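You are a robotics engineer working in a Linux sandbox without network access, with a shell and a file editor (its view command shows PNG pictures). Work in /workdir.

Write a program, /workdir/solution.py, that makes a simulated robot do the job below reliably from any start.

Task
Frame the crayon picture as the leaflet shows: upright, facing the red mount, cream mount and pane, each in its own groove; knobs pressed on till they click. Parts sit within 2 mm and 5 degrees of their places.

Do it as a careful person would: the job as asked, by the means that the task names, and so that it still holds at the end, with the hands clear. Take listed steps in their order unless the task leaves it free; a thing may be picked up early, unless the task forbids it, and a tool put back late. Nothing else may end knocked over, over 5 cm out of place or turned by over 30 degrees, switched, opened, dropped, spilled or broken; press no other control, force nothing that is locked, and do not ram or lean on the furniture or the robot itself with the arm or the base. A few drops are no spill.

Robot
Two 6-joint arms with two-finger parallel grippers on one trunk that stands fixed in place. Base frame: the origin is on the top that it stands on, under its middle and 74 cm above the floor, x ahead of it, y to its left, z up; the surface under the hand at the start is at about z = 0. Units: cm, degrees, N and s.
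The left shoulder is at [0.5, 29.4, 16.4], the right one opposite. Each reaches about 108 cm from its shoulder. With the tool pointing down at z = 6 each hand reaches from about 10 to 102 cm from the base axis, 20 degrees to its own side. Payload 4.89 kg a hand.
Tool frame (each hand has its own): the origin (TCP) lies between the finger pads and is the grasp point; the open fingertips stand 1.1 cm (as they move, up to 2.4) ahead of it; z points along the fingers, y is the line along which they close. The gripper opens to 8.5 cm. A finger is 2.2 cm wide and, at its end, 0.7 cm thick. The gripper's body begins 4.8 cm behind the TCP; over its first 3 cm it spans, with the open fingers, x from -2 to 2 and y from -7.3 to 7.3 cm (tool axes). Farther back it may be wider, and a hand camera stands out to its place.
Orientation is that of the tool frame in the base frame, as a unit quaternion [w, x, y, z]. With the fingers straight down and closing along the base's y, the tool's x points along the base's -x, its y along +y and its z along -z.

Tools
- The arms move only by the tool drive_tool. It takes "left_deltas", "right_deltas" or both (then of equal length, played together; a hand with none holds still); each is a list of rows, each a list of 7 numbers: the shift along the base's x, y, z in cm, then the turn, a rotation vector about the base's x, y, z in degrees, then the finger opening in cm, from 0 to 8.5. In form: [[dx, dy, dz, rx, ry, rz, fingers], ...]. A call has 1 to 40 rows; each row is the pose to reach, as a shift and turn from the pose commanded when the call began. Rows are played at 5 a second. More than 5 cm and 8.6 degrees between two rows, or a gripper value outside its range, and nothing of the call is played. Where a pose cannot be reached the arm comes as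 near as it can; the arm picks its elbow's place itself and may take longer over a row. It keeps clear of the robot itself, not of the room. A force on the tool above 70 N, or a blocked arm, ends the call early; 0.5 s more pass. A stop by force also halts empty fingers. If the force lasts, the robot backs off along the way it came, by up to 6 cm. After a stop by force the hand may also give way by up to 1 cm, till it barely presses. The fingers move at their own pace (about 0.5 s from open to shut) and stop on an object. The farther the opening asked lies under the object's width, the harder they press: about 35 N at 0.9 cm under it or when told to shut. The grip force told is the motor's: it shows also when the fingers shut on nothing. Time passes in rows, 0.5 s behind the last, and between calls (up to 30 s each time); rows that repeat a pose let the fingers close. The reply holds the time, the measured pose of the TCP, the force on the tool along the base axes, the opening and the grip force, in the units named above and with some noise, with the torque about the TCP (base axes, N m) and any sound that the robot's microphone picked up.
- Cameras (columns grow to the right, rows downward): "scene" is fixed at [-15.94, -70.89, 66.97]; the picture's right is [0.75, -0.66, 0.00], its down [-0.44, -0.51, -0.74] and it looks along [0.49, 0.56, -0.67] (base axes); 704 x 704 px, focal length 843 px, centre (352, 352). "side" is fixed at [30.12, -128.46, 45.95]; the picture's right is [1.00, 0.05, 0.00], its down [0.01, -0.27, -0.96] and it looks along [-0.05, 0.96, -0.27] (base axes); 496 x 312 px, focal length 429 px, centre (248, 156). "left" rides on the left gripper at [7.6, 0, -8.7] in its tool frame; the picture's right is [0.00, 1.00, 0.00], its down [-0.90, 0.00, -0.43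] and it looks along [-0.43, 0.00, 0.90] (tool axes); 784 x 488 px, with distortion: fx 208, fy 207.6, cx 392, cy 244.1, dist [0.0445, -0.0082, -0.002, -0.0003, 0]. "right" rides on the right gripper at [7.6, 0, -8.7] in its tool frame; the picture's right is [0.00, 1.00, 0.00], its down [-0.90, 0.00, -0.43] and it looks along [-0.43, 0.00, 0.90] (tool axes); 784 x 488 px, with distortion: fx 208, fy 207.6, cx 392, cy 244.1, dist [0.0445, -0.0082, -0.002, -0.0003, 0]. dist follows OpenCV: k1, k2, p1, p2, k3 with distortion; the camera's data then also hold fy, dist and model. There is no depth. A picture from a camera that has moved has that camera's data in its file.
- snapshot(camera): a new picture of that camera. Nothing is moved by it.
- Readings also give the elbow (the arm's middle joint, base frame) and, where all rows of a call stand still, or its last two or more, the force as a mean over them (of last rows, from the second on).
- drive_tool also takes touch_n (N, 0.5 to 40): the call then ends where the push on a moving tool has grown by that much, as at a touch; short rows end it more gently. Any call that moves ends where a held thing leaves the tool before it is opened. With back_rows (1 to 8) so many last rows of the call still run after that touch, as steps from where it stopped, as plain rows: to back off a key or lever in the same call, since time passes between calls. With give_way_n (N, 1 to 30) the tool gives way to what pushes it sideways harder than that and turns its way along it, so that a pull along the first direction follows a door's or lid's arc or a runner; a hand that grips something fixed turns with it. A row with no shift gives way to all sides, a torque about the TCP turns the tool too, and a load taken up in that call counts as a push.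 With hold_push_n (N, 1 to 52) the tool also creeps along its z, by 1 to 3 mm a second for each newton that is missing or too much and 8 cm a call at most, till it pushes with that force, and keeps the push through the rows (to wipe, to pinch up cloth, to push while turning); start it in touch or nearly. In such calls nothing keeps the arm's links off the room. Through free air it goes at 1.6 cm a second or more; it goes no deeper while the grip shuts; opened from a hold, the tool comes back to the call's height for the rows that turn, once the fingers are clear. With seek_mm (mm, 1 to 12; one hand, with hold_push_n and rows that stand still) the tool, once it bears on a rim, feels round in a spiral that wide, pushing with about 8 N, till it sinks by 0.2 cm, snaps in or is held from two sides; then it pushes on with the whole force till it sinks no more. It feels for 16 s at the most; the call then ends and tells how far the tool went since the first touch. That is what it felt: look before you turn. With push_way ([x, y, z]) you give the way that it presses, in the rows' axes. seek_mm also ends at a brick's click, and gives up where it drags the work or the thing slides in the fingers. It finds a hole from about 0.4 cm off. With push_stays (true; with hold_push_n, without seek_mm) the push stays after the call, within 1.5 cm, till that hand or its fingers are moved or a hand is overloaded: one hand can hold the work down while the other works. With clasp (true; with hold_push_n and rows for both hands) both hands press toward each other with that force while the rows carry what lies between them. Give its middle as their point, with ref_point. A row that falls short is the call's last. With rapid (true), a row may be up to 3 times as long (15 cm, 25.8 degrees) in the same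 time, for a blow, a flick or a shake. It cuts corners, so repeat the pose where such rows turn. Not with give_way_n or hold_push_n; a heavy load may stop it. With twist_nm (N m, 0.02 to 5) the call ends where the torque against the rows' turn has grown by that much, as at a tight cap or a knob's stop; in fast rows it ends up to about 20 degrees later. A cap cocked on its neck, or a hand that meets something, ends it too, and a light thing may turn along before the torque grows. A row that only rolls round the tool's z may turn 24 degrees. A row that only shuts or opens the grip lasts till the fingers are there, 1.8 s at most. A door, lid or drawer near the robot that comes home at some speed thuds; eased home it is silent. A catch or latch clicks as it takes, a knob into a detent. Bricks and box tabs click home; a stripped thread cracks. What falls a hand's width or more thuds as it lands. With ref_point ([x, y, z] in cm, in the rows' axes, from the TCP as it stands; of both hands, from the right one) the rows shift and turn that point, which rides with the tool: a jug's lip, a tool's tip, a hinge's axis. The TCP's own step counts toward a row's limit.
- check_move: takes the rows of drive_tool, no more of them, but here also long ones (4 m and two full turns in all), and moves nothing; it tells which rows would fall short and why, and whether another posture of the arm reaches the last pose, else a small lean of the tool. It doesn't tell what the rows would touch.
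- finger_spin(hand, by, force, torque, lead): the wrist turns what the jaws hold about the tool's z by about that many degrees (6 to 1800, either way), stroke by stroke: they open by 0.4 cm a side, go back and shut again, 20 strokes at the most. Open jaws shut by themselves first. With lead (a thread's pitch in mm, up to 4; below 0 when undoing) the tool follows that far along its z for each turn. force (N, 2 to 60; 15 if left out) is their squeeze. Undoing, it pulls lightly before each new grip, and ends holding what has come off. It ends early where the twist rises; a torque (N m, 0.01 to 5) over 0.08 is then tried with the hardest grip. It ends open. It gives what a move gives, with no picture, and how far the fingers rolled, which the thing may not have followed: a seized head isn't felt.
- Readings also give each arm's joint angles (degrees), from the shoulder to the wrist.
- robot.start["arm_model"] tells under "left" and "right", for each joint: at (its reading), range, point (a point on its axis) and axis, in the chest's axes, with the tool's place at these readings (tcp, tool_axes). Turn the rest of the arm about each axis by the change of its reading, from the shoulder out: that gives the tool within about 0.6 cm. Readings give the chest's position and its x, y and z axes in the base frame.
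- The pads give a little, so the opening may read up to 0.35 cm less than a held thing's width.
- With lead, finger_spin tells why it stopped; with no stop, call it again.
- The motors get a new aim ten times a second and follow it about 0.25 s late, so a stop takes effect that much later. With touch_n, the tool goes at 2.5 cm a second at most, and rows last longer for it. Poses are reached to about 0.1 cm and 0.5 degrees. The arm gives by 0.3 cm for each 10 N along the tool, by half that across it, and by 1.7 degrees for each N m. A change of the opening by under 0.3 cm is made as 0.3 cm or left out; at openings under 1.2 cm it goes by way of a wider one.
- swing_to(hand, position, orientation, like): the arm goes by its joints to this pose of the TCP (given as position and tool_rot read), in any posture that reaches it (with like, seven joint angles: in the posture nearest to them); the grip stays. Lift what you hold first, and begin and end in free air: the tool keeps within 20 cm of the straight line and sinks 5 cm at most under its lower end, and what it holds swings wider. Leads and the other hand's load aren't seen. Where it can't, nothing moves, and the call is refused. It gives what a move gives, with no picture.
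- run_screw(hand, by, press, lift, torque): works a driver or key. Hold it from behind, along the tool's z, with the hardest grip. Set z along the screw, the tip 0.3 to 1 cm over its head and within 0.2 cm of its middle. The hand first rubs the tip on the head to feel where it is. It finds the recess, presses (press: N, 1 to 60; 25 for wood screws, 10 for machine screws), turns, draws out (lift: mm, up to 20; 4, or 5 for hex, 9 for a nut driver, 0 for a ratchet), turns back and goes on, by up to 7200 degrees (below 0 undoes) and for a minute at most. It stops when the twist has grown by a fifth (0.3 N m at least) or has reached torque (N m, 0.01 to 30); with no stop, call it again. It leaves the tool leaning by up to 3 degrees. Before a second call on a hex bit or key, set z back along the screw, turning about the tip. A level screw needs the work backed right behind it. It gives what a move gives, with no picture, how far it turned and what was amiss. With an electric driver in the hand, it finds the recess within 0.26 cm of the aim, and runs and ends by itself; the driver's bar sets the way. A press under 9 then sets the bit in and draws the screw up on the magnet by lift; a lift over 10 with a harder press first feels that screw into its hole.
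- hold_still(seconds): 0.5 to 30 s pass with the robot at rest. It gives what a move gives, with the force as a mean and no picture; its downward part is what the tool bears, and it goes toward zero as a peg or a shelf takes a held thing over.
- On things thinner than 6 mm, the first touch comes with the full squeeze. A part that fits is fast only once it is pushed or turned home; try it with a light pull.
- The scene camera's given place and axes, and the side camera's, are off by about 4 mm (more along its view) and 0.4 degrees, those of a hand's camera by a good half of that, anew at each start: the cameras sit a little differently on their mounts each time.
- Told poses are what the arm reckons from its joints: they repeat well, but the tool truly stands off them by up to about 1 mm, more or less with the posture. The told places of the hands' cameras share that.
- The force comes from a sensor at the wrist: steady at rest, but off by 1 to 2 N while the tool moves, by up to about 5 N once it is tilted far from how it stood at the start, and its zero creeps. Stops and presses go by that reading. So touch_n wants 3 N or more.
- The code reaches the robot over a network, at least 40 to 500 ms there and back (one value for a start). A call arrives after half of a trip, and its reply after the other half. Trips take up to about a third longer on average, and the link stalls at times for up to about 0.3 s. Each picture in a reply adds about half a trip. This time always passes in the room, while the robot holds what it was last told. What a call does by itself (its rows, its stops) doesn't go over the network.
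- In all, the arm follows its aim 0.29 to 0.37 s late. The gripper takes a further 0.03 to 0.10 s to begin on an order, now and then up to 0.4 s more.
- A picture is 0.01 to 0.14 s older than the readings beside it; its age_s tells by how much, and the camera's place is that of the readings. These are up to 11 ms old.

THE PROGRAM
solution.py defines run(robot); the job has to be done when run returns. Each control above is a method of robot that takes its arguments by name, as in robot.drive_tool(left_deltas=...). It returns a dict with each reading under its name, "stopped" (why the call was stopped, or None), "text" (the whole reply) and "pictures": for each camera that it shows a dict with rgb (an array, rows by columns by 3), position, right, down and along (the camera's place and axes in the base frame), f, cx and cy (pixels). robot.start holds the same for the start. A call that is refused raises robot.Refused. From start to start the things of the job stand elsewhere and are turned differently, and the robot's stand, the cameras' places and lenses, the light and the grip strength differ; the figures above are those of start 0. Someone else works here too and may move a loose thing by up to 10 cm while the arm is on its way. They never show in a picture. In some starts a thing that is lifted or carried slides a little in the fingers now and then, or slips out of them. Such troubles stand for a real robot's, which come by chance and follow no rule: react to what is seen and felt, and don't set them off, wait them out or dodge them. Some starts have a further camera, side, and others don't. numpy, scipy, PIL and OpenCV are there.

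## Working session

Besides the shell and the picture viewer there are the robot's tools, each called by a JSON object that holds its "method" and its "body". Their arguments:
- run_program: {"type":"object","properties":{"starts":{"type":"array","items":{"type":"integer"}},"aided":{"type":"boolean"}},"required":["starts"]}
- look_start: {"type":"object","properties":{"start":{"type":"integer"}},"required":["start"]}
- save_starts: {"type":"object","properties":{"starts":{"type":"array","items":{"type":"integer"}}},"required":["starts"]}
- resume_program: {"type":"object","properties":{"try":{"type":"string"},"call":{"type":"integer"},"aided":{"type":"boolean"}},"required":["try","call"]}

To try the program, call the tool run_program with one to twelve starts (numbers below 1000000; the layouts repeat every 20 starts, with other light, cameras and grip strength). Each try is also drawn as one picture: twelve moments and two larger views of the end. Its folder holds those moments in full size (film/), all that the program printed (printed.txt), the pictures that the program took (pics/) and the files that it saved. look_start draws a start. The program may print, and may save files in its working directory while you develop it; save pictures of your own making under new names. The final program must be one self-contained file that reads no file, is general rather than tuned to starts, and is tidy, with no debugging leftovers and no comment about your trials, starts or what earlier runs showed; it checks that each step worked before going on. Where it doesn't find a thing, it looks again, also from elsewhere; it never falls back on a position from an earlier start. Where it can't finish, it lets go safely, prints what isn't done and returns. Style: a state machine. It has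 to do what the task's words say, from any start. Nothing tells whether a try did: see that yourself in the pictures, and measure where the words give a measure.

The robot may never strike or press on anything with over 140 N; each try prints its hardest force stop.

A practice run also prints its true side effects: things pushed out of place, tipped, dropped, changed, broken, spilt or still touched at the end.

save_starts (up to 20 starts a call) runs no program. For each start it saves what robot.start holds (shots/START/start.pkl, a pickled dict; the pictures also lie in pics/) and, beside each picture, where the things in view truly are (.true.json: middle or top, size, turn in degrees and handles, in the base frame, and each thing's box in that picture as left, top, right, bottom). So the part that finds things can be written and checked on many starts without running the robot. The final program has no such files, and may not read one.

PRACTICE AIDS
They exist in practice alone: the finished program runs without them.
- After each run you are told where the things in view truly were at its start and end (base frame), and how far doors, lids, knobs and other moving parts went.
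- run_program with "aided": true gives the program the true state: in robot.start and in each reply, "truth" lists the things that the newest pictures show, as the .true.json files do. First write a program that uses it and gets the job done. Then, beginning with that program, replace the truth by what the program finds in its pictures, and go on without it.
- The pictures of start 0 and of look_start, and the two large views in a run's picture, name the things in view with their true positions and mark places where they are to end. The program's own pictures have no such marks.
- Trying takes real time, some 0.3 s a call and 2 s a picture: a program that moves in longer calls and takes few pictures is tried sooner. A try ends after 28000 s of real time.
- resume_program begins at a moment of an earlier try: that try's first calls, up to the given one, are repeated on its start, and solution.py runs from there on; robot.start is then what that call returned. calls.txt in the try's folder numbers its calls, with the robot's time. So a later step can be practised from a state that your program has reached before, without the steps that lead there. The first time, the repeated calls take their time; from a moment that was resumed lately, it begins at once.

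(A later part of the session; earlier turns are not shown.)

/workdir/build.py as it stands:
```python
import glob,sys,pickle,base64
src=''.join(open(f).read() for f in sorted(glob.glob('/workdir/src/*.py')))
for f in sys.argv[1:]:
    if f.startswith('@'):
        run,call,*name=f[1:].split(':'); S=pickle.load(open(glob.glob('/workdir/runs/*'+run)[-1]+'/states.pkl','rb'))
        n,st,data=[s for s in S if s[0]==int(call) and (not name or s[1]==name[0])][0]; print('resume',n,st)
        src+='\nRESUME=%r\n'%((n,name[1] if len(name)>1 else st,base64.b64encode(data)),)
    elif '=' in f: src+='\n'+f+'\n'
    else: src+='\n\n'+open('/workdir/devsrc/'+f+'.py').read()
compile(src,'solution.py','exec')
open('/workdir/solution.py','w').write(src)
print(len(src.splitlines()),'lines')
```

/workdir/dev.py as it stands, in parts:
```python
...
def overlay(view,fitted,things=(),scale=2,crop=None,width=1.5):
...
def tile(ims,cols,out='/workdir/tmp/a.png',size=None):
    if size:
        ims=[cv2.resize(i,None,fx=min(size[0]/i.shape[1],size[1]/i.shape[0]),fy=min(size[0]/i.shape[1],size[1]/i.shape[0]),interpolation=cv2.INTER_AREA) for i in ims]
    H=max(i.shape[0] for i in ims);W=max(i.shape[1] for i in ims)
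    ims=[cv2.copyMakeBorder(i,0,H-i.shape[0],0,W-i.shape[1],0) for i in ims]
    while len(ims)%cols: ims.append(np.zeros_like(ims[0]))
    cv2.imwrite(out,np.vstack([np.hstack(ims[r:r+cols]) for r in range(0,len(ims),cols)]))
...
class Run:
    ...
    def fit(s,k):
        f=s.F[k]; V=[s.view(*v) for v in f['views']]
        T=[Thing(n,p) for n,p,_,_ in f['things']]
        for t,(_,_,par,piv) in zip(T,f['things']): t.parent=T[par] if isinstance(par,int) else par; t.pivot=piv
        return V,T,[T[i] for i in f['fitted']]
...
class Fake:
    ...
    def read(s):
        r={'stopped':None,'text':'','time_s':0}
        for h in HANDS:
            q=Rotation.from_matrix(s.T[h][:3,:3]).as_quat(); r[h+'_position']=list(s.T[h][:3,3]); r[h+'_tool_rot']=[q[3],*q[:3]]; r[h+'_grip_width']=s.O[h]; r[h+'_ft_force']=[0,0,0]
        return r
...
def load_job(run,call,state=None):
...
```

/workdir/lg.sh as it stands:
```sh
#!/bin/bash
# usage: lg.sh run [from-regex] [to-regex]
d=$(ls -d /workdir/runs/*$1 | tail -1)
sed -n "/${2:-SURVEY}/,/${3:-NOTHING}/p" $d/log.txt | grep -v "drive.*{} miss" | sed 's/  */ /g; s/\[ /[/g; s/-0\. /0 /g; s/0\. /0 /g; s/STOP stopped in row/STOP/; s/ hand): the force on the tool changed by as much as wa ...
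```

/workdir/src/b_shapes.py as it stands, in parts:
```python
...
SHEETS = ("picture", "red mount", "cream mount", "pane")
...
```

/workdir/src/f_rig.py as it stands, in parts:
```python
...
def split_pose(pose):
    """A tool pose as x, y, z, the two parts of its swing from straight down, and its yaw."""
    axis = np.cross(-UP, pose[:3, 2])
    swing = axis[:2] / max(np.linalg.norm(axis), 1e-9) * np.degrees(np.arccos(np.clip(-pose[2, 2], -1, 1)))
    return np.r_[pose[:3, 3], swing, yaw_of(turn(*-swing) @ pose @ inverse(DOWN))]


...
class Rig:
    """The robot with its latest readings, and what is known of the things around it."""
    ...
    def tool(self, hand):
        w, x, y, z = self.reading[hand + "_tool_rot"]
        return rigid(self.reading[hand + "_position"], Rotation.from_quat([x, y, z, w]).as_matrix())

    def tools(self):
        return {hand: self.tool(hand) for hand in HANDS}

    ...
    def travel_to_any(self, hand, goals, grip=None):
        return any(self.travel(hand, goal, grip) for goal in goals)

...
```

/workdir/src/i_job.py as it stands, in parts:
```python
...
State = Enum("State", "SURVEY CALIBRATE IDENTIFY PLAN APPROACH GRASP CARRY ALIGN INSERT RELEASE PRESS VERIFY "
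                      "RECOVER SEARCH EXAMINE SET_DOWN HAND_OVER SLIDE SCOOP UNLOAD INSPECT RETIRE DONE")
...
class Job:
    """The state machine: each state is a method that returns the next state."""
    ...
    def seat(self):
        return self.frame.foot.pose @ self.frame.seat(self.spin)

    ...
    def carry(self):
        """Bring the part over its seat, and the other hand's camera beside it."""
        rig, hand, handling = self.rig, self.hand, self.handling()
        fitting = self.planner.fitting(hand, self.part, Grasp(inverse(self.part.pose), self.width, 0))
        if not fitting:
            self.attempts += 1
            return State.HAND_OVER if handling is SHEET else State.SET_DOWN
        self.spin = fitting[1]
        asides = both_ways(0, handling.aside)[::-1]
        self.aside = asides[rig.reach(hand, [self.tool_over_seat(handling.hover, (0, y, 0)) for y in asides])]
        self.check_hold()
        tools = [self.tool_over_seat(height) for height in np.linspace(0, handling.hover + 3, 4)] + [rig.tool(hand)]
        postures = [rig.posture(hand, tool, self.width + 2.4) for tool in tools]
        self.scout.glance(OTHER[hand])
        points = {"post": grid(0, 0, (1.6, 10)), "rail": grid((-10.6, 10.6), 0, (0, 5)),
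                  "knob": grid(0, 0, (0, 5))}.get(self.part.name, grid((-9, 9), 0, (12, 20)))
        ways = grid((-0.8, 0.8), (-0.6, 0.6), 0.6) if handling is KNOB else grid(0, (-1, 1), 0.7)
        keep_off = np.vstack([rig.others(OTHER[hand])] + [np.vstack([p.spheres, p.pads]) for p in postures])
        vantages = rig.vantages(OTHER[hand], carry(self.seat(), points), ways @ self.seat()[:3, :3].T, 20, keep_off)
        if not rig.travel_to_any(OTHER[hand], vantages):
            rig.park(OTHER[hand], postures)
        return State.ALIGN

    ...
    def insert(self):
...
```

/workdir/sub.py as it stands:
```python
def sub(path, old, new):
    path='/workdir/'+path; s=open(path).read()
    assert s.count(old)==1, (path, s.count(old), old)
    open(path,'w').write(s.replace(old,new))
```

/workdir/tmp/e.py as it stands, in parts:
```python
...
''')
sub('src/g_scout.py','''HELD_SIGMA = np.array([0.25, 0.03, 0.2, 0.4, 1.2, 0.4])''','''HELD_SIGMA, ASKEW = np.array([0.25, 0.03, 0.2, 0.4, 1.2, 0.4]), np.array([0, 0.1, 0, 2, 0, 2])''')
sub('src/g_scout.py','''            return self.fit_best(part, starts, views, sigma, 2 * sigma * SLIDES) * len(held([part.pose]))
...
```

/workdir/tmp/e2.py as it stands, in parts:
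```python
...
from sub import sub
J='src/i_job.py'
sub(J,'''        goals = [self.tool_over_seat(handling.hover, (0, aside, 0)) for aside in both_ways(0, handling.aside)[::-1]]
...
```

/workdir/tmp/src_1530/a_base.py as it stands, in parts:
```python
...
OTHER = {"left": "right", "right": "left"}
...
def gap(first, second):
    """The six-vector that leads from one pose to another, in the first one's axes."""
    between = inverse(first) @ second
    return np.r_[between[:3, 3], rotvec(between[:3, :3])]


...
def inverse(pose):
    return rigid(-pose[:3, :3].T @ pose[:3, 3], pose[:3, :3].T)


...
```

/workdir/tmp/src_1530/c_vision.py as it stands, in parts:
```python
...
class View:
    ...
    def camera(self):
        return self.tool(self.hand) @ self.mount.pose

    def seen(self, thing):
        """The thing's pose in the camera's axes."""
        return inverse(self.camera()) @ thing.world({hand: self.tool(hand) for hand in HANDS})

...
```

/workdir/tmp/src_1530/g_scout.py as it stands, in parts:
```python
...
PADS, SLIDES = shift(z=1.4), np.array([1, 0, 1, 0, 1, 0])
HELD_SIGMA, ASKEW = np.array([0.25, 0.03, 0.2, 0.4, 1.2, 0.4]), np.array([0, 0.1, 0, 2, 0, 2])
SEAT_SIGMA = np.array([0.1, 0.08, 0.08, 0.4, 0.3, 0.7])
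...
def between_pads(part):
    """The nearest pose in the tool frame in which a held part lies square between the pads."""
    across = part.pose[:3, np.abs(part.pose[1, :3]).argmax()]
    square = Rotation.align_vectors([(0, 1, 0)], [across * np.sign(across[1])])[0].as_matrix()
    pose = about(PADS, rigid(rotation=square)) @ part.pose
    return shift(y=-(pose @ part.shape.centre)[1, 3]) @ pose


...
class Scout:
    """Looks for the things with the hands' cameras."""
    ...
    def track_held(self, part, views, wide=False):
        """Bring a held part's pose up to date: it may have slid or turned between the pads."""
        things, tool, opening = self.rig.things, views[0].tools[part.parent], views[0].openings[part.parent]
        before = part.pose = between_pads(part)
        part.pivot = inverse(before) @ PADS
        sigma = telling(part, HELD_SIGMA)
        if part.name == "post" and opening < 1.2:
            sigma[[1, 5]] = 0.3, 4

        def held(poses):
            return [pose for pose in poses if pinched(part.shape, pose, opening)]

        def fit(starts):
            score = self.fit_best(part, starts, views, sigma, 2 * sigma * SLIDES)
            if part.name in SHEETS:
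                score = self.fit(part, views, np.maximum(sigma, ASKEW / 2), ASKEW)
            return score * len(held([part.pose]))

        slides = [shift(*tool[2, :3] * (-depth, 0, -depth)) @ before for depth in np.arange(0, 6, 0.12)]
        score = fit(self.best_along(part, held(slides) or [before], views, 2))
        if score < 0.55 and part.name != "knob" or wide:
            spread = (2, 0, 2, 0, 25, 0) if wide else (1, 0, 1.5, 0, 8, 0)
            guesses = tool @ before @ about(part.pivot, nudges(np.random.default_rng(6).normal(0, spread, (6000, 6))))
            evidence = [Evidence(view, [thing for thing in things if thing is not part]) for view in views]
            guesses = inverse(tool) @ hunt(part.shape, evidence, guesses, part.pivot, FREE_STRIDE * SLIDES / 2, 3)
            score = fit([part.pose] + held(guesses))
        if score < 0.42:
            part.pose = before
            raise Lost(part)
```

```bash
cd /workdir && W=260 ./lg.sh 033_start128 CARRY "PLAN"
```

```text
 578.7 == CARRY rail right call 223 cpu 2
 582.6 fit#2 board [0] 0.93 moved [-0.02 0 0 0 0 -0.07]
 587.2 == ALIGN rail right call 226 cpu 4
 587.2 fit#5 foot [1, 2] 0.81 moved [-0.14 0.01 -0.02 0 0 0.03]
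 587.2 fit#8 rail [1, 2] 0.79 moved [0.01 0 0.08 -0.07 0.11 -0.17]
 587.2 fit#11 rail [1, 2] 0.41 moved [0.35 -0.01 -0.65 0 0.24 0.12]
 587.2 joint#12 [1, 2] foot 0.81 [-0.01 0.03 -0.07 0 -0.01 0.04] | rail 0.78 [-0.01 0 -0.01 -0.06 0.04 0 ] | post 0.83 [-0.01 0 -0.01 0 0 0.02] | post 0.70 [0.02 0 0 0 0.02 0.1 ] off [0.05 0.01 -0.05 0.12 0.02 -0.11]
 593.9 drive right {'touch_n': 4} rel [0.05 0.02 5.2 0.08 0.24 -0.11] F [0.7 0.4 -1.2] open 3.60 
 596.8 drive right {'touch_n': 3} rel [0.09 0 2.99 0.08 0.24 -0.11] F [0.9 0.5 -1.1] open 3.60 
 603.5 == INSERT rail right call 235 cpu 6
 605.0 rest [0.5 0.6 -1.1]
 607.3 drive right {'touch_n': 4} rel [0.05 0.01 2.57 0.08 0.24 -0.11] F [0.5 -0.1 -1. ] open 3.60 
 608.8 rest [0.4 -0.1 -1.1]
 610.5 drive right {'touch_n': 4} rel [0.02 0.01 2.47 0.08 0.24 -0.11] F [0.5 0.3 -0.8] open 3.60 
 612.0 rest [0.2 0.1 -0.8]
 613.7 drive right {'touch_n': 4} rel [0.05 0.01 2.23 0.08 0.24 -0.11] F [0.7 -0.1 -1.3] open 3.60 
 615.2 rest [0.7 0.2 -1.2]
 616.7 drive right {'touch_n': 4} rel [0.05 0.02 2.08 0.08 0.24 -0.11] F [0.5 0.5 -1.3] open 3.60 
 618.2 rest [0.7 0.2 -0.7]
 620.1 drive right {'touch_n': 12} rel [0.02 0.01 1.8 0.08 0.24 -0.11] F [0.3 0.5 -0.6] open 3.60 
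 622.5 drive right {'touch_n': 12} rel [0.03 -0.01 0.28 0.08 0.24 -0.11] F [0.6 0.6 -0.9] open 3.60 
 625.9 drive right {'touch_n': 12} rel [0.04 -0.01 -0.06 0.04 0.13 -0.11] F [0.6 1. 0.2] open 3.60 STOP 13 (right) touch
 625.9 == RELEASE rail right call 247 cpu 6
 630.2 == VERIFY rail right call 249 cpu 6
 630.2 fit#15 foot [3, 4] 0.83 moved [0.08 -0.08 0.06 0 0 -0.06]
 630.2 fit#17 rail [3, 4] 0.78 moved [0.04 0.06 -0.11 -0.02 -0.18 0.15]
 630.2 fit#19 rail [3, 4] 0.79 moved [0.03 0.06 -0.43 -0.07 -0.27 0.17]
 630.2 fit#21 rail [3, 4] 0.40 moved [0.08 -0.05 -0.07 -0.12 0.1 -0.46]
 630.2 misfit rail [0.04 0.06 -0.11 -0.02 -0.18 0.15]
 630.2 == PLAN right call 251 cpu 9
 664.0 == CARRY knob right call 262 cpu 17
 669.8 fit#31 board [7] 0.93 moved [-0.01 0 0 0 0 -0.05]
 677.1 == ALIGN knob right call 265 cpu 19
 677.1 fit#34 foot [8, 9] 0.84 moved [-0.02 -0.03 0.06 0 0 -0.04]
 677.1 fit#37 knob [8, 9] 0.79 moved [-0.01 0 0.05 0 0 0 ]
 677.1 fit#40 knob [8, 9] 0.46 moved [0.02 0 0.04 0 0 0 ]
 677.1 joint#41 [8, 9] foot 0.83 [0.01 0.01 -0.06 0 0 0.05] | knob 0.77 [-0.03 -0.01 0.02 0 0 0 ] | post 0.83 [-0.01 0.02 0 -0.07 -0.02 0.01] | post 0.73 [0.01 -0.01 0 0.03 0.02 0.01] | rail 0.69 [-0.01 -0.03 0 0.04 0.02 0.1 ] off [-0.02 0.02 0.03 -0.02 0.16 -
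 684.9 drive right {'touch_n': 3} rel [0.01 -0.02 1.62 0.16 -0.33 -0.13] F [0.8 0.5 -1.1] open 2.16 
 684.9 == INSERT knob right call 269 cpu 21
 689.3 drive right {'touch_n': 10} rel [-0.02 0.01 0.43 0.16 -0.33 -0.13] F [0.8 0.4 -0.9] open 2.16 
 692.6 drive right {'touch_n': 10} rel [-0.01 0.08 0.16 0.16 -0.33 -0.13] F [0.7 0.4 0.7] open 2.16 STOP 12 (right) touch
 692.6 == RELEASE knob right call 271 cpu 21
 696.9 == PRESS knob right call 273 cpu 21
 702.8 drive right {'touch_n': 5} miss [-0.02 0.01 -1. 0 0 0 ] F [0.8 0.2 0.2] open 0.00 STOP 17 (right) touch
 705.3 drive right {'hold_push_n': 32, 'push_way': [0, 0, -1]} miss [-0.12 -0.03 0.13 0.05 -0.72 0 ] F [0.9 0.1 32.2] open 0.00 ['heard: snap']
 708.0 == VERIFY knob right call 277 cpu 21
 708.0 == PLAN right call 277 cpu 22
 734.7 == CARRY knob right call 287 cpu 25
 740.2 fit#51 board [12] 0.93 moved [0 0 0 0 0 -0.03]
 744.9 == ALIGN knob right call 290 cpu 27
 744.9 fit#54 foot [13, 14] 0.80 moved [0.07 0 0 0 0 -0.03]
 744.9 fit#57 knob [13, 14] 0.80 moved [0.08 0 -0.06 0 0 0 ]
 744.9 fit#60 knob [13, 14] 0.46 moved [-0.02 0 0.07 0 0 0 ]
 744.9 joint#61 [13, 14] foot 0.80 [-0.02 0.03 0.01 -0.01 -0.02 0.05] | knob 0.72 [-0.05 0 0.04 0 0 0 ] | post 0.80 [-0.04 -0.01 0 -0.05 -0.11 -0.01] | post 0.80 [-0.04 -0.02 0 0.01 -0.03 -0.09] | rail 0.68 [-0.06 0.01 0.01 -0.01 0.06 -0.18] | knob 0.00 [0 0 0
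 752.0 drive right {'touch_n': 3} rel [-0.02 0.05 1.62 -0.02 -0.14 -0.09] F [1. 0.3 -0.7] open 2.16 
 752.0 == INSERT knob right call 294 cpu 29
 756.3 drive right {'touch_n': 10} rel [0.03 0.02 0.38 -0.02 -0.14 -0.09] F [0.8 0.4 -0.8] open 2.16 
 759.3 drive right {'touch_n': 10} rel [-0.08 -0.02 0.14 -0.02 -0.14 -0.09] F [1.2 0 0.5] open 2.16 STOP 10 (right) touch
 759.3 == RELEASE knob right call 296 cpu 29
 763.6 == PRESS knob right call 298 cpu 29
 769.7 drive right {'touch_n': 5} miss [-0.09 0.04 -0.87 0 0 0 ] F [0.6 0.7 0.1] open 0.00 STOP 17 (right) touch
 772.2 drive right {'hold_push_n': 32, 'push_way': [0, 0, -1]} miss [-0.08 -0.01 0.13 -0.04 -0.51 0 ] F [-0.6 -1.1 31.2] open 0.00 ['heard: snap']
 775.0 == VERIFY knob right call 302 cpu 29
 775.0 == PLAN right call 302 cpu 29
```

```bash
cd /workdir && python3 build.py log && (./py tmp/dry.py $(seq 0 19) > tmp/dry.out 2>&1 &)
```

```text
2475 lines
```

{"method": "run_program", "body": {"starts": [132,134], "aided": true}}

```text
start 132: the program ran to its end; ended at 852 s after 323 calls; force stops 0; side effects: none; picture: runs/034_start132/film.png
truly, at the start (base frame, cm): slate frame foot middle [31.5, 8.0, 1.3], turned 67.0 degrees; grooved frame post middle [44.5, -28.7, 8.8], turned -86.0 degrees; grooved frame post middle [44.9, -36.2, 8.8], turned -86.0 degrees; frame top rail middle [38.0, -22.1, 3.3], turned 4.0 degrees; mounted crayon picture middle [28.2, 40.3, 6.7], turned -90.0 degrees; red window mount middle [40.7, 40.2, 6.6], turned -90.0 degrees; cream window mount middle [22.1, 40.3, 6.6], turned -90.0 degrees; acrylic pane middle [34.4, 40.3, 6.6], turned -90.0 degrees; brass frame knob middle [32.5, -29.5, 2.7], turned -86.0 degrees; brass frame knob middle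 [33.0, -36.9, 2.7], turned -86.0 degrees; picture frame leaflet middle [61.4, 9.0, 13.3], turned -88.0 degrees; frame parts board middle [38.5, -30.1, 1.6], turned -86.0 degrees; sheet board middle [32.3, 40.3, 0.9], turned -90.0 degrees
truly, at the end (base frame, cm): slate frame foot middle [31.5, 8.0, 1.3], turned 67.0 degrees; grooved frame post middle [35.0, 16.3, 9.4], turned -113.0 degrees; grooved frame post middle [28.0, -0.3, 9.4], turned 67.0 degrees; frame top rail middle [31.5, 8.0, 15.7], turned 67.0 degrees; mounted crayon picture middle [32.5, 7.6, 8.7], turned -113.0 degrees; red window mount middle [31.9, 7.9, 8.7], turned -113.0 degrees; acrylic pane middle [30.6, 8.4, 8.7], turned -113.0 degrees; brass frame knob middle [27.9, -0.6, 17.3], turned -23.0 degrees; brass frame knob middle [35.1, 16.6, 17.3], turned 8.0 degrees; frame parts board middle [38.5, -30.1, 1.6], turned -86.0 degrees; sheet board middle [32.3, 40.3, 0.9], turned -90.0 degrees; picture frame leaflet middle [61.4, 9.0, 13.3], turned -88.0 degrees
insert: the cream mount did not go in
The picture is framed.
mounted 9 clicks 2

start 134: the program ran to its end; ended at 846 s after 339 calls; force stops 0; side effects: none; picture: runs/034_start134/film.png
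truly, at the start (base frame, cm): slate frame foot middle [30.1, 5.1, 1.3], turned -81.0 degrees; grooved frame post middle [38.4, -34.2, 8.8], turned -86.0 degrees; grooved frame post middle [39.0, -41.7, 8.8], turned -86.0 degrees; frame top rail middle [31.9, -27.7, 3.3], turned 4.0 degrees; mounted crayon picture middle [24.9, 38.1, 6.7], turned -90.0 degrees; red window mount middle [37.4, 38.2, 6.6], turned -90.0 degrees; cream window mount middle [18.8, 38.1, 6.6], turned -90.0 degrees; acrylic pane middle [31.1, 38.2, 6.6], turned -90.0 degrees; brass frame knob middle [26.5, -35.1, 2.7], turned -86.0 degrees; brass frame knob middle [27.0, -42.6, 2.7], turned -86.0 degrees; picture frame leaflet middle [57.1, 5.6, 13.3], turned -88.0 degrees; sheet board middle [29.0, 38.2, 0.9], turned -90.0 degrees; frame parts board middle [32.5, -35.7, 1.6], turned -86.0 degrees
truly, at the end (base frame, cm): slate frame foot middle [30.1, 5.1, 1.3], turned -81.0 degrees; grooved frame post middle [28.7, 13.9, 9.4], turned -81.0 degrees; grooved frame post middle [31.4, -3.8, 9.4], turned 99.0 degrees; frame top rail middle [30.0, 5.1, 15.7], turned 99.0 degrees; mounted crayon picture middle [31.1, 5.3, 8.7], turned -81.0 degrees; red window mount middle [30.4, 5.2, 8.7], turned -81.0 degrees; cream window mount middle [29.7, 5.1, 8.7], turned -81.0 degrees; acrylic pane middle [29.0, 4.9, 8.7], turned -81.0 degrees; brass frame knob middle [28.7, 14.2, 17.3], turned -52.0 degrees; brass frame knob middle [31.5, -4.1, 17.3], turned -82.0 degrees; frame parts board middle [32.5, -35.7, 1.6], turned -86.0 degrees; sheet board middle [29.0, 38.2, 0.9], turned -90.0 degrees; picture frame leaflet middle [57.1, 5.6, 13.3], turned -88.0 degrees
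align: the cream mount is not where it was
The picture is framed.
mounted 9 clicks 2
```

```bash
cd /workdir; cat tmp/dry.out
```

```text
0 post:r(0) post:r(0) pict:l(0) red :l(0) crea:l(0) pane:l(0) rail:r(0) knob:r(15) knob:r(15) 25s
1 post:r(0) post:r(0) pict:l(0) red :l(0) crea:l(0) pane:l(0) rail:r(0) knob:r(0) knob:r(5) 36s
2 post:r(0) post:r(0) pict:l(0) red :l(0) crea:r(36) pane:l(0) rail:r(0) knob:r(0) knob:r(0) 46s
3 post:r(0) post:r(0) pict:l(0) red :l(0) crea:l(10) pane:l(0) rail:r(0) knob:r(5) knob:r(5) 42s
4 post:r(0) post:r(0) pict:l(0) red :l(0) crea:l(14) pane:l(0) rail:r(0) knob:r(0) knob:r(0) 36s
5 post:r(0) post:r(0) pict:l(0) red :l(0) crea:l(5) pane:l(0) rail:r(0) knob:r(0) knob:r(5) 29s
6 post:r(0) post:r(0) pict:l(0) red :l(0) crea:l(10) pane:l(0) rail:r(0) knob:r(0) knob:r(0) 35s
7 post:r(0) post:r(0) pict:l(0) red :l(0) crea:l(22) pane:l(0) rail:r(0) knob:r(0) knob:r(5) 34s
8 post:r(0) post:r(0) pict:l(5) red :l(0) crea:l(73) pane:l(0) rail:r(0) knob:r(0) knob:r(5) 44s
9 post:r(0) post:r(0) pict:l(0) red :l(0) crea:l(0) pane:l(0) rail:r(0) knob:r(0) knob:r(5) 34s
10 post:r(0) post:r(0) pict:l(0) red :l(0) crea:l(9) pane:l(0) rail:r(0) knob:r(5) knob:r(5) 28s
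11 post:r(0) post:r(0) pict:l(0) red :l(0) crea:l(5) pane:l(0) rail:r(0) knob:r(5) knob:r(5) 29s
12 post:r(0) post:r(0) pict:l(0) red :l(0) crea:l(41) pane:l(0) rail:r(0) knob:r(0) knob:r(0) 53s
13 post:r(0) post:r(0) pict:l(0) red :l(0) crea:l(5) pane:l(0) rail:r(0) knob:r(0) knob:r(0) 44s
14 post:r(0) post:r(0) pict:l(5) red :l(0) crea:l(52) pane:l(0) rail:r(0) knob:r(5) knob:r(5) 40s
15 post:r(0) post:r(0) pict:l(5) red :l(0) crea:l(22) pane:l(0) rail:r(0) knob:r(5) knob:r(19) 42s
16 post:r(0) post:r(0) pict:l(0) red :l(0) crea:l(5) pane:l(0) rail:r(0) knob:r(0) knob:r(0) 35s
17 post:r(0) post:r(0) pict:l(0) red :l(0) crea:l(0) pane:l(0) rail:r(0) knob:r(0) knob:r(5) 49s
18 post:r(0) post:r(0) pict:l(0) red :l(0) crea:l(5) pane:l(0) rail:r(0) knob:r(0) knob:r(0) 51s
19 post:r(0) post:r(0) pict:l(0) red :l(0) crea:l(0) pane:l(0) rail:r(0) knob:r(5) knob:r(5) 27s
```

```bash
cd /workdir && W=230 ./lg.sh 034_start132 "plan left cream" "RELEASE cream" | grep -v "fit#.*board" | head -70; echo; W=230 ./lg.sh 034_start134 "plan left cream" "RELEASE cream" | grep -v "fit#.*board"| head -60
```

```text
 369.4 plan left cream mount grasp [-0.14 0 11.24 0 -42. 0 ] open 2.6 direct True
 369.4 == APPROACH cream mount left call 140 cpu 78
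 384.0 fit#155 cream mount [43] 0.79 moved [0.02 0.27 0 1.06 0 0.24]
 390.1 drive left {'touch_n': 5} miss [-0.02 -0.02 -0.03 -0.14 -0.46 0.13] F [-0.7 0.6 0.3] open 2.61 
 391.8 == GRASP cream mount left call 147 cpu 80
 397.7 drive left {'touch_n': 15} rel [26.17 21.08 -0.07 3.28 0.6 22.26] F [-0.3 1.5 -0.6] open 0.17 
 399.7 == CARRY cream mount left call 151 cpu 80
 411.6 == ALIGN cream mount left call 154 cpu 82
 411.6 fit#162 foot [46, 47] 0.82 moved [-0.14 -0.03 -0.01 0 0 -0.03]
 411.6 fit#165 cream mount [46, 47] 0.55 moved [0.15 0 -0.1 0.28 -0.16 -0.29]
 411.6 fit#168 cream mount [46, 47] 0.47 moved [0.1 -0.01 -0.15 0.2 -0.32 -0.25]
 411.6 fit#171 cream mount [46, 47] 0.67 moved [0.02 -0.03 0.01 0.78 0.49 -1.6 ]
 411.6 joint#172 [46, 47] foot 0.83 [0.04 -0.02 -0.03 0 0 0.11] | cream mount 0.66 [-0.04 0 0.02 -0.02 -0.07 0.02] | post 0.66 [0 0 0 0.01 0 0.07] | post 0.77 [0.01 -0.01 0.01 0.03 0.03 0.02] off [0.06 0.15 -0.09 0.11 0.06 -0.03]
 416.7 drive left {'touch_n': 6} rel [0.01 -0.06 16.99 -0.39 -0.11 0.11] F [-0.8 0.9 -0.5] open 0.17 
 416.7 fit#175 foot [48, 49] 0.84 moved [0.01 0.01 0.02 0 0 -0.07]
 416.7 fit#178 cream mount [48, 49] 0.57 moved [0.05 -0.01 -0.07 0.2 -0.36 -0.12]
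 416.7 fit#181 cream mount [48, 49] 0.49 moved [-0.06 -0.02 -0.24 0.04 -0.27 -0.26]
 416.7 fit#184 cream mount [48, 49] 0.57 moved [0.04 0 -0.03 0.12 0.04 0.02]
 416.7 joint#185 [48, 49] foot 0.83 [0.02 0.01 0.01 -0.01 0 -0.09] | cream mount 0.56 [-0.09 -0.03 0.1 0.43 0.06 -0.09] | post 0.67 [0.02 0.01 0 -0.02 0.03 0.07] | post 0.73 [0.01 0 0.01 0.04 0.01 0.03] off [0.07 0 -0.03 -0.03 0.0
 421.9 drive left {'touch_n': 6} rel [-0.05 0.03 17.05 0.37 -0.06 -0.24] F [-0.8 0.7 -0.3] open 0.17 
 421.9 fit#188 foot [50, 51] 0.83 moved [-0.02 0 0 0 0 0.05]
 421.9 fit#191 cream mount [50, 51] 0.56 moved [0.03 -0.01 -0.07 0.1 -0.09 -0.14]
 421.9 fit#194 cream mount [50, 51] 0.49 moved [-0.09 -0.01 -0.27 0.14 -0.02 -0.23]
 421.9 fit#197 cream mount [50, 51] 0.52 moved [0 -0.01 -0.01 0.04 -0.08 0.05]
 421.9 fit#200 cream mount [50, 51] 0.55 moved [0.03 -0.01 -0.02 0.04 0.05 0.01]
 421.9 fit#203 cream mount [50, 51] 0.53 moved [-0.05 -0.01 -0.08 0.22 -0.34 -0.12]
 421.9 fit#206 cream mount [50, 51] 0.57 moved [0.01 -0.01 -0.02 0.01 -0.03 0.06]
 421.9 joint#207 [50, 51] foot 0.83 [0.02 0 0.02 0 0 -0.03] | cream mount 0.56 [-0.07 -0.01 0.11 0.34 0.11 -0.05] | post 0.68 [0 0 0 -0.01 0.01 0.05] | post 0.74 [0.01 0.02 0 0 0 0.16] off [0.06 0 -0.05 -0.01 0.07 0.05]
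 449.3 drive left {'touch_n': 3} rel [0.02 -0.03 12.84 0.12 -0.2 -0.14] F [-1. 0.6 0.6] open 0.17 
 449.3 == INSERT cream mount left call 167 cpu 106
 451.8 drive left {'touch_n': 4} rel [-0.03 -0.04 12.29 0.18 -0.11 -0.11] F [-0.7 0.9 1.1] open 0.17 STOP 9 (left) touch
 451.8 !! TROUBLE the cream mount did not go in
 451.8 == RECOVER cream mount left call 168 cpu 106
 453.3 drive left {} rel [-0.03 -0.04 12.29 0.18 -0.11 -0.11] F [-0.7 0.8 1.3] open 0.17 
 455.7 drive left {'touch_n': 20} rel [0.04 -0.03 13.73 0.18 -0.29 -0.04] F [-0.6 0.8 -0.8] open 0.17 
 458.1 drive left {'touch_n': 15} rel [0.04 0.03 15.77 0.18 -0.29 -0.04] F [-0.7 0.9 -0.9] open 0.17 
 459.9 == EXAMINE cream mount left call 172 cpu 106
 503.3 fit#210 cream mount [52, 53, 54] 0.49 moved [0.03 0 0.05 0.52 -0.36 -0.37]
 503.3 fit#213 cream mount [52, 53, 54] 0.38 moved [-0.1 -0.02 -0.22 0.3 -0.91 -0.39]
 503.3 fit#216 cream mount [52, 53, 54] 0.66 moved [0 -0.08 -0.09 0.68 0.29 -1.18]
 503.3 fit#219 cream mount [52, 53, 54] 0.66 moved [0 -0.01 -0.02 0.02 -0.04 0.05]
 503.3 fit#222 cream mount [52, 53, 54] 0.55 moved [0.22 -0.03 -0.14 0.29 0.15 -0.74]
 503.3 fit#225 cream mount [52, 53, 54] 0.54 moved [-0.12 -0.02 0.23 1.04 0.12 -0.88]
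 503.3 fit#228 cream mount [52, 53, 54] 0.66 moved [0 -0.01 -0.01 0.03 -0.01 0.06]
 503.3 == CARRY cream mount left call 182 cpu 129
 542.8 == ALIGN cream mount left call 187 cpu 131
 542.8 fit#234 foot [56, 57] 0.84 moved [-0.03 0 -0.01 0 0 0.04]
 542.8 fit#237 cream mount [56, 57] 0.59 moved [0.02 0 -0.12 0.34 -0.06 -0.08]
 542.8 fit#240 cream mount [56, 57] 0.40 moved [0.15 -0.01 -0.02 0.19 0.16 -0.11]
 542.8 fit#243 cream mount [56, 57] 0.66 moved [0 -0.01 0.04 0.68 0.59 -1.96]
 542.8 joint#244 [56, 57] foot 0.84 [0.02 -0.02 -0.01 0 0 0.12] | cream mount 0.67 [-0.06 -0.02 0.04 0.08 -0.08 0.13] | post 0.68 [-0.01 -0.01 0 0.01 -0.02 0.06] | post 0.71 [0.01 0.01 0 0 0.02 0.13] off [0.04 0.1 -0.07 0.04 0.09 
 551.0 drive left {'touch_n': 3} rel [0.04 -0.03 12.7 -0.04 -0.07 -0.17] F [-1. 0.4 0.3] open 0.17 
 551.0 == INSERT cream mount left call 191 cpu 132
 554.9 drive left {'touch_n': 4} rel [0.05 -0.06 11.59 -0.04 -0.07 -0.17] F [-0.9 0.9 0.3] open 0.17 
 560.7 drive left {'touch_n': 4} rel [0.02 -0.05 4.48 -0.04 -0.07 -0.17] F [-0.7 0.7 0.3] open 0.17 
 562.5 drive left {'touch_n': 4} rel [0.03 -0.02 4.18 -0.04 -0.07 -0.17] F [-0.6 0.7 0.5] open 0.17 
 562.5 == RELEASE cream mount left call 194 cpu 132

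 363.3 plan left cream mount grasp [-3.12 0 11.24 0 -42. 0 ] open 2.6 direct True
 363.3 == APPROACH cream mount left call 152 cpu 80
 381.6 fit#155 cream mount [43] 0.73 moved [0 0.02 0 0.13 0 0.01]
 387.3 drive left {'touch_n': 5} miss [0.06 0.01 -0.02 -0.27 0.07 0.2 ] F [0.2 0.3 0.8] open 2.58 
 389.0 == GRASP cream mount left call 160 cpu 81
 394.8 drive left {'touch_n': 15} rel [34.28 6.06 0.06 1.72 -0.05 -8.4 ] F [0.7 1.2 -0.5] open 0.17 
 396.6 == CARRY cream mount left call 164 cpu 81
 402.3 fit#159 foot [45] 0.81 moved [-0.04 -0.04 0 0 0 -0.03]
 406.7 == ALIGN cream mount left call 167 cpu 85
 406.7 fit#165 foot [46, 47] 0.84 moved [-0.1 0.05 0.04 0 0 -0.02]
 406.7 fit#168 cream mount [46, 47] 0.48 moved [0.09 0 0.01 -0.39 -0.11 -0.2 ]
 406.7 fit#171 cream mount [46, 47] 0.50 moved [0.17 0.03 0.01 0.61 0.21 -0.85]
 406.7 fit#174 cream mount [46, 47] 0.85 moved [-0.1 0.01 -0.06 1.32 0.34 -1.66]
 406.7 joint#175 [46, 47] foot 0.84 [0 -0.01 0.01 0 0 0.05] | cream mount 0.85 [0.01 0 -0.01 0 -0.06 0.01] | post 0.76 [0 -0.02 0 0.01 0 0.02] | post 0.79 [0 0 0 -0.01 -0.01 0.02] off [0 0 0.05 0.04 0.11 -0.06]
 411.2 drive left {'touch_n': 6} rel [0 -0.04 17.02 0 0.08 0.06] F [0.8 1. 0.3] open 0.17 
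 411.2 fit#178 foot [48, 49] 0.83 moved [-0.03 0.01 0.03 0 0 -0.03]
 411.2 fit#181 cream mount [48, 49] 0.48 moved [-0.01 -0.02 -0.01 -0.06 -0.05 -0.29]
 411.2 fit#184 cream mount [48, 49] 0.52 moved [0.05 0.03 -0.06 1.09 -0.09 -1.13]
 411.2 fit#187 cream mount [48, 49] 0.71 moved [0.06 -0.14 -0.02 -0.23 0.24 -0.75]
 411.2 joint#188 [48, 49] foot 0.83 [0.01 -0.01 -0.01 0 0 0.04] | cream mount 0.71 [0.03 0 -0.05 0 0.16 -0.01] | post 0.73 [0 -0.01 0 0.01 0 0.02] | post 0.82 [0 0 0 0 0 0.03] off [-0.03 0 0.06 0.04 0.15 -0.07]
 416.8 drive left {'touch_n': 6} rel [-0.05 -0.05 16.95 -0.19 0.08 0.1 ] F [0.9 0.6 -0.4] open 0.17 
 416.8 fit#191 foot [50, 51] 0.82 moved [-0.02 0 0.02 0 0 -0.01]
 416.8 fit#194 cream mount [50, 51] 0.41 moved [0.1 0.01 -0.03 0.96 0.03 -0.29]
 416.8 fit#197 cream mount [50, 51] 0.73 moved [0.15 -0.03 -0.04 0.37 0.41 -1.35]
 416.8 fit#200 cream mount [50, 51] 0.72 moved [0.05 0 -0.03 0.02 0.2 0.02]
 416.8 fit#203 cream mount [50, 51] 0.49 moved [-0.05 -0.01 0.01 0.38 -0.18 -0.15]
 416.8 fit#206 cream mount [50, 51] 0.49 moved [-0.01 -0.01 0.01 -0.04 -0.02 -0.15]
 416.8 fit#209 cream mount [50, 51] 0.50 moved [0.01 -0.01 -0.03 -0.18 0.21 -0.32]
 416.8 fit#212 cream mount [50, 51] 0.73 moved [0.02 0 -0.02 -0.05 0.16 -0.01]
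 416.8 !! TROUBLE the cream mount is not where it was
 416.8 == RECOVER cream mount left call 175 cpu 106
 434.6 drive left {} rel [-0.03 0.36 16.92 1.72 0.08 -0.7 ] F [0.5 0.8 -0.3] open 0.17 
 437.0 drive left {'touch_n': 20} rel [-0.03 0.35 18.43 1.72 0.08 -0.7 ] F [0.6 0.8 -0.1] open 0.17 
 439.3 drive left {'touch_n': 15} rel [-0.03 0.38 20.47 1.87 0.06 -0.64] F [0.7 1. -0.2] open 0.17 
 440.5 == EXAMINE cream mount left call 179 cpu 107
 477.3 fit#215 cream mount [52, 53, 54] 0.32 moved [-0.12 -0.01 0.02 0.8 -0.21 -0.43]
 477.3 fit#218 cream mount [52, 53, 54] 0.44 moved [-0.02 -0.01 0.07 0 -0.39 -1.41]
 477.3 fit#221 cream mount [52, 53, 54] 0.44 moved [0 0.01 0.01 -0.01 -0.06 -0.05]
 477.3 fit#224 cream mount [52, 53, 54] 0.60 moved [0.08 -0.01 0.11 0.75 -0.22 -0.55]
 477.3 fit#227 cream mount [52, 53, 54] 0.70 moved [0.07 0.04 0.04 0.7 0.07 -0.7 ]
 477.3 == CARRY cream mount left call 190 cpu 133
 519.9 fit#230 foot [55] 0.80 moved [0.04 -0.14 0 0 0 -0.09]
 529.1 == ALIGN cream mount left call 196 cpu 136
 529.1 fit#236 foot [56, 57] 0.85 moved [0.04 0 0 0 0 -0.11]
 529.1 fit#239 cream mount [56, 57] 0.65 moved [-0.07 -0.01 0.04 0.13 0.14 -0.68]
 529.1 fit#242 cream mount [56, 57] 0.65 moved [-0.47 -0.01 -0.4 0.11 0.11 -0.67]
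 529.1 fit#245 cream mount [56, 57] 0.81 moved [-0.04 0.02 -0.06 0.75 -0.12 -1.22]
 529.1 joint#246 [56, 57] foot 0.85 [-0.02 0 0 0 0 0.03] | cream mount 0.80 [-0.01 0 -0.02 0.03 0.07 0.03] | post 0.75 [0 -0.01 0 0.01 -0.02 -0.13] | post 0.81 [0.03 0.01 0 -0.02 0.01 0.25] off [-0.01 -0.1 -0.11 -0.05 -0.09 -0.01]
 538.1 drive left {'touch_n': 3} rel [-0.01 0 12.72 0.17 0.17 0.01] F [0.8 0.6 0.6] open 0.17 
 538.1 == INSERT cream mount left call 201 cpu 138
 542.0 drive left {'touch_n': 4} rel [0.01 0.02 11.59 0.17 0.17 0.01] F [0.7 1. 0.9] open 0.17 
 548.2 drive left {'touch_n': 4} rel [-0.04 0.02 3.87 0.17 0.17 0.01] F [0.6 0.5 0.6] open 0.17 
 549.9 drive left {'touch_n': 4} rel [-0.05 0.04 3.6 0.17 0.17 0.01] F [0.7 0.7 0.5] open 0.17 
 549.9 == RELEASE cream mount left call 204 cpu 138
```

```bash
cd /workdir && cat > tmp/r3.py <<'E'
exec(open('/workdir/dev.py').read())
ims=[]
for run,k in (('034_start132',172),('034_start134',175)):
    R=Run(run); V,T,Fi=R.fit(k)
    print(gap(between_pads(Fi[1])@Fi[1].pivot,Fi[1].pose@Fi[1].pivot), Fi[1].pose)
    ims+=[overlay(V[0],Fi[1:2],T,3,(270,0,520,300)),overlay(V[1],Fi[1:2],T,3,'auto')]
tile(ims,2,size=(780,700))
E
./py tmp/r3.py
```

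```text
[-0.001 -0.029 -0.001  1.051  0.    -1.868] [[-0.735  0.033 -0.678  7.621]
 [ 0.012  0.999  0.036 -0.4  ]
 [ 0.678  0.018 -0.734  8.244]
 [ 0.     0.     0.     1.   ]]
[ 0.     0.013  0.     0.933  0.    -1.848] [[-0.742  0.032 -0.67   5.229]
 [ 0.013  0.999  0.034 -0.301]
 [ 0.671  0.016 -0.741 10.316]
 [ 0.     0.     0.     1.   ]]
```

View /workdir/tmp/a.png

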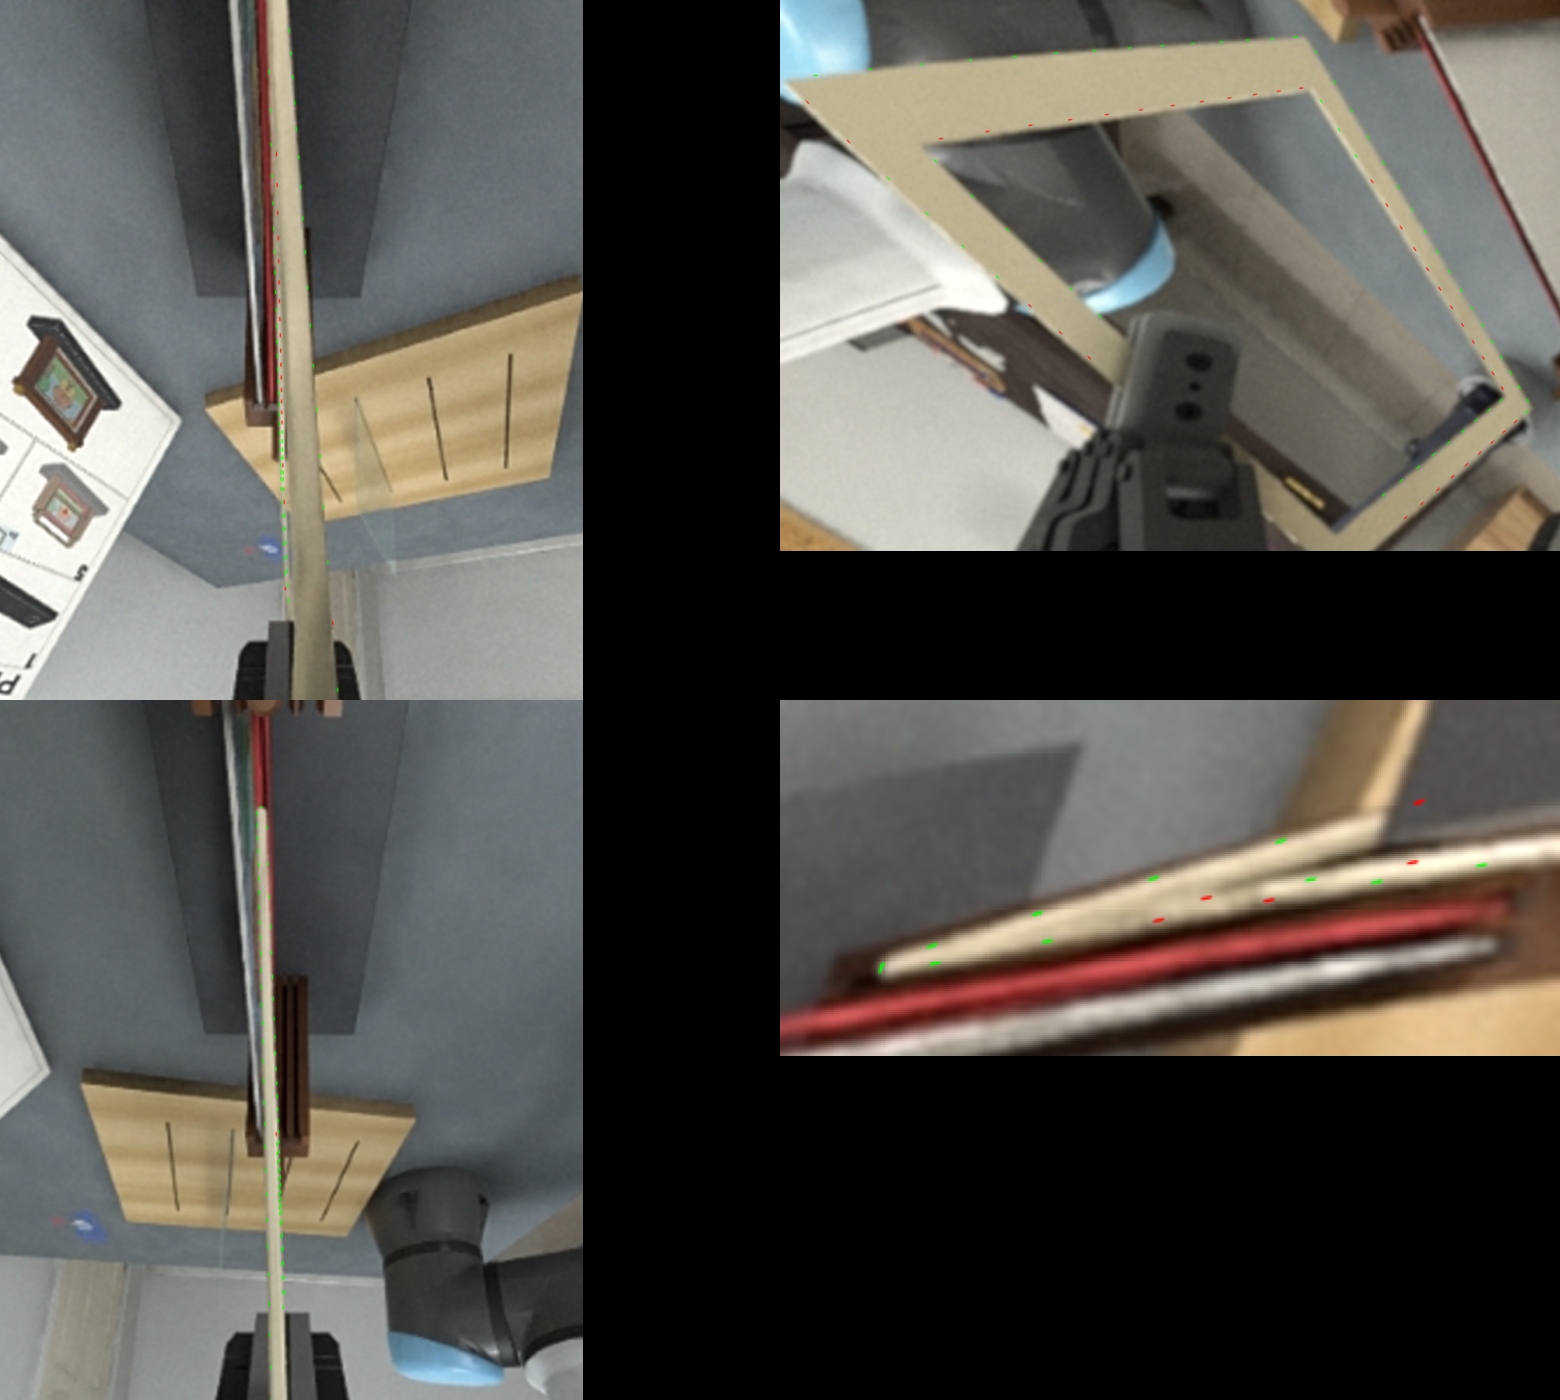

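```bash
cd /workdir && cat > tmp/r3.py <<'E'
exec(open('/workdir/dev.py').read())
R=Run('034_start134'); V,T,Fi=R.fit(175)
print(V[1].camera()[:3,3], inverse(V[1].seen(Fi[1]))[:3,3], split_pose(V[0].tools['left']),split_pose(V[0].tools['right']))
tile([overlay(V[1],Fi,T,1.5)],1)
E
./py tmp/r3.py
```

```text
[ 38.431 -32.848  48.726] [-38.779  -3.185  29.09 ] [30.12   2.05  30.79  41.809  6.34  98.806] [ 46.01  -32.99   39.95    0.     -0.115   0.115]
```

View /workdir/tmp/a.png

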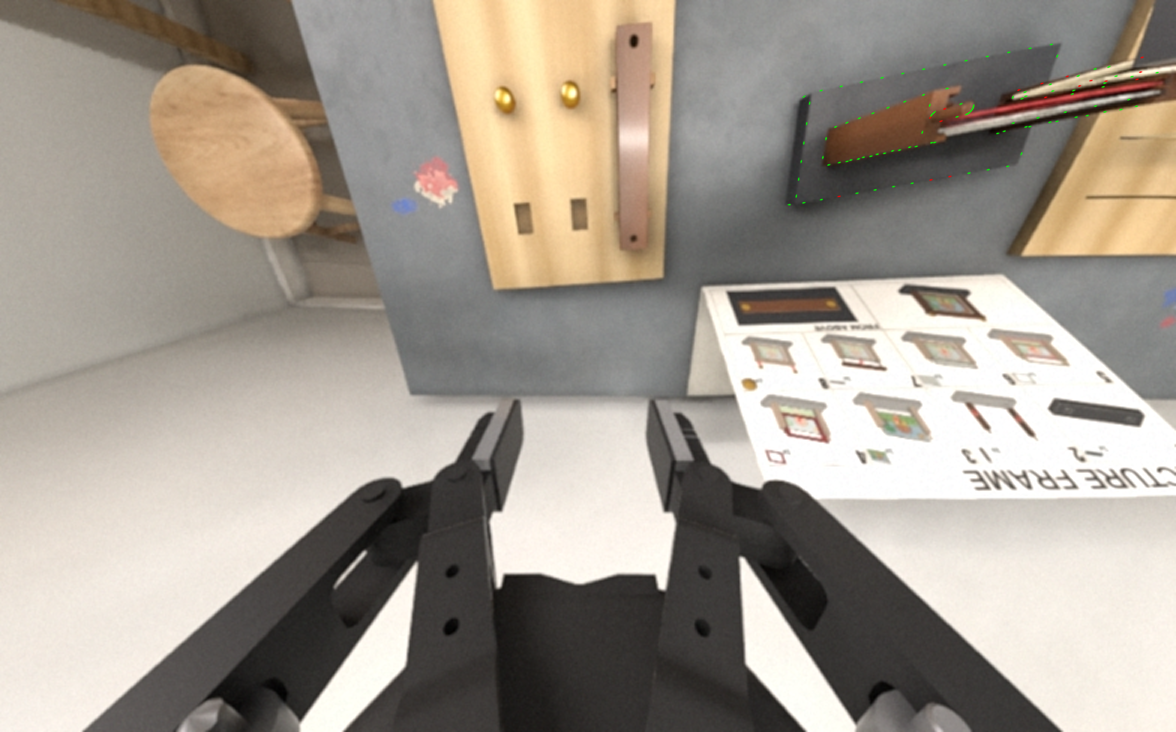

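```bash
cd /workdir && cat > tmp/e3.py <<'E'
import sys; sys.path.insert(0,'/workdir')
from sub import sub
J='src/i_job.py'
sub(J,'''        vantages = rig.vantages(OTHER[hand], carry(self.seat(), points), ways @ self.seat()[:3, :3].T, 20, keep_off)
        if not rig.travel_to_any(OTHER[hand], vantages):
''','''        points, ways = carry(self.seat(), points), ways @ self.seat()[:3, :3].T
        vantages = (pose for far in (20, 27, 36) for pose in rig.vantages(OTHER[hand], points, ways, far, keep_off))
        if not rig.travel_to_any(OTHER[hand], vantages):
''')
G='src/g_scout.py'
sub(G,"np.array([0, 0.1, 0, 2, 0, 2])","np.array([0, 0.03, 0, 3, 0, 3])")
sub(G,'''        before = part.pose = between_pads(part)
''','''        before = part.pose = part.pose if part.name in SHEETS and not wide else between_pads(part)
''')
E
python3 tmp/e3.py; cat > tmp/r4.py <<'E'
exec(open('/workdir/dev.py').read())
job=load_job('034_start134',164,'carry'); job.aside=0; job.misses=0
Scout.glance=lambda *a:None
ov=Rig.vantages
def vv(self,*a,**k):
    L=list(ov(self,*a,**k)); print(a[3],len(L),[split_pose(p).round(0) for p in L[:3]]); return L
Rig.vantages=vv
job.carry(); print(split_pose(job.rig.tool('right')), split_pose(job.rig.tool('left')))
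E
./py tmp/r4.py
```

```text
Traceback (most recent call last):
  File "/workdir/tmp/r4.py", line 8, in <module>
    job.carry(); print(split_pose(job.rig.tool('right')), split_pose(job.rig.tool('left')))
    ~~~~~~~~~^^
  File "/workdir/tmp/all.py", line 2053, in carry
    self.check_hold()
    ~~~~~~~~~~~~~~~^^
  File "/workdir/tmp/all.py", line 1944, in check_hold
    raise Trouble(f"the {self.part.name} has slipped from the fingers")
Trouble: the cream mount has slipped from the fingers
```

```bash
cd /workdir && sed -i 's/^Scout.glance=.*/Scout.glance=lambda *a:None; Job.check_hold=lambda s:None/' tmp/r4.py && time ./py tmp/r4.py
```

```text
20 0 []
27 8 [array([ 16.,  10.,  37.,  23., -38.,  27.]), array([ 10., -10.,  33.,   6., -20., -67.]), array([ 11.,   4.,  40.,  21., -28.,  36.])]
[  9.565  -9.552  32.737   5.904 -20.225 -67.366] [30.169  2.082 30.816 41.467  6.348 98.714]
real	0m17.388s
user	0m16.343s
sys	0m1.236s
```

```bash
cd /workdir && cat > devsrc/stop.py <<'E'
STOP_AT=9
_plan0=Job.plan
Job.plan=lambda s: State.DONE if len(s.frame.parts)>=STOP_AT else _plan0(s)
E
python3 build.py log stop STOP_AT=5 @034_start134:164:carry
```

```text
resume 164 carry
2485 lines
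```

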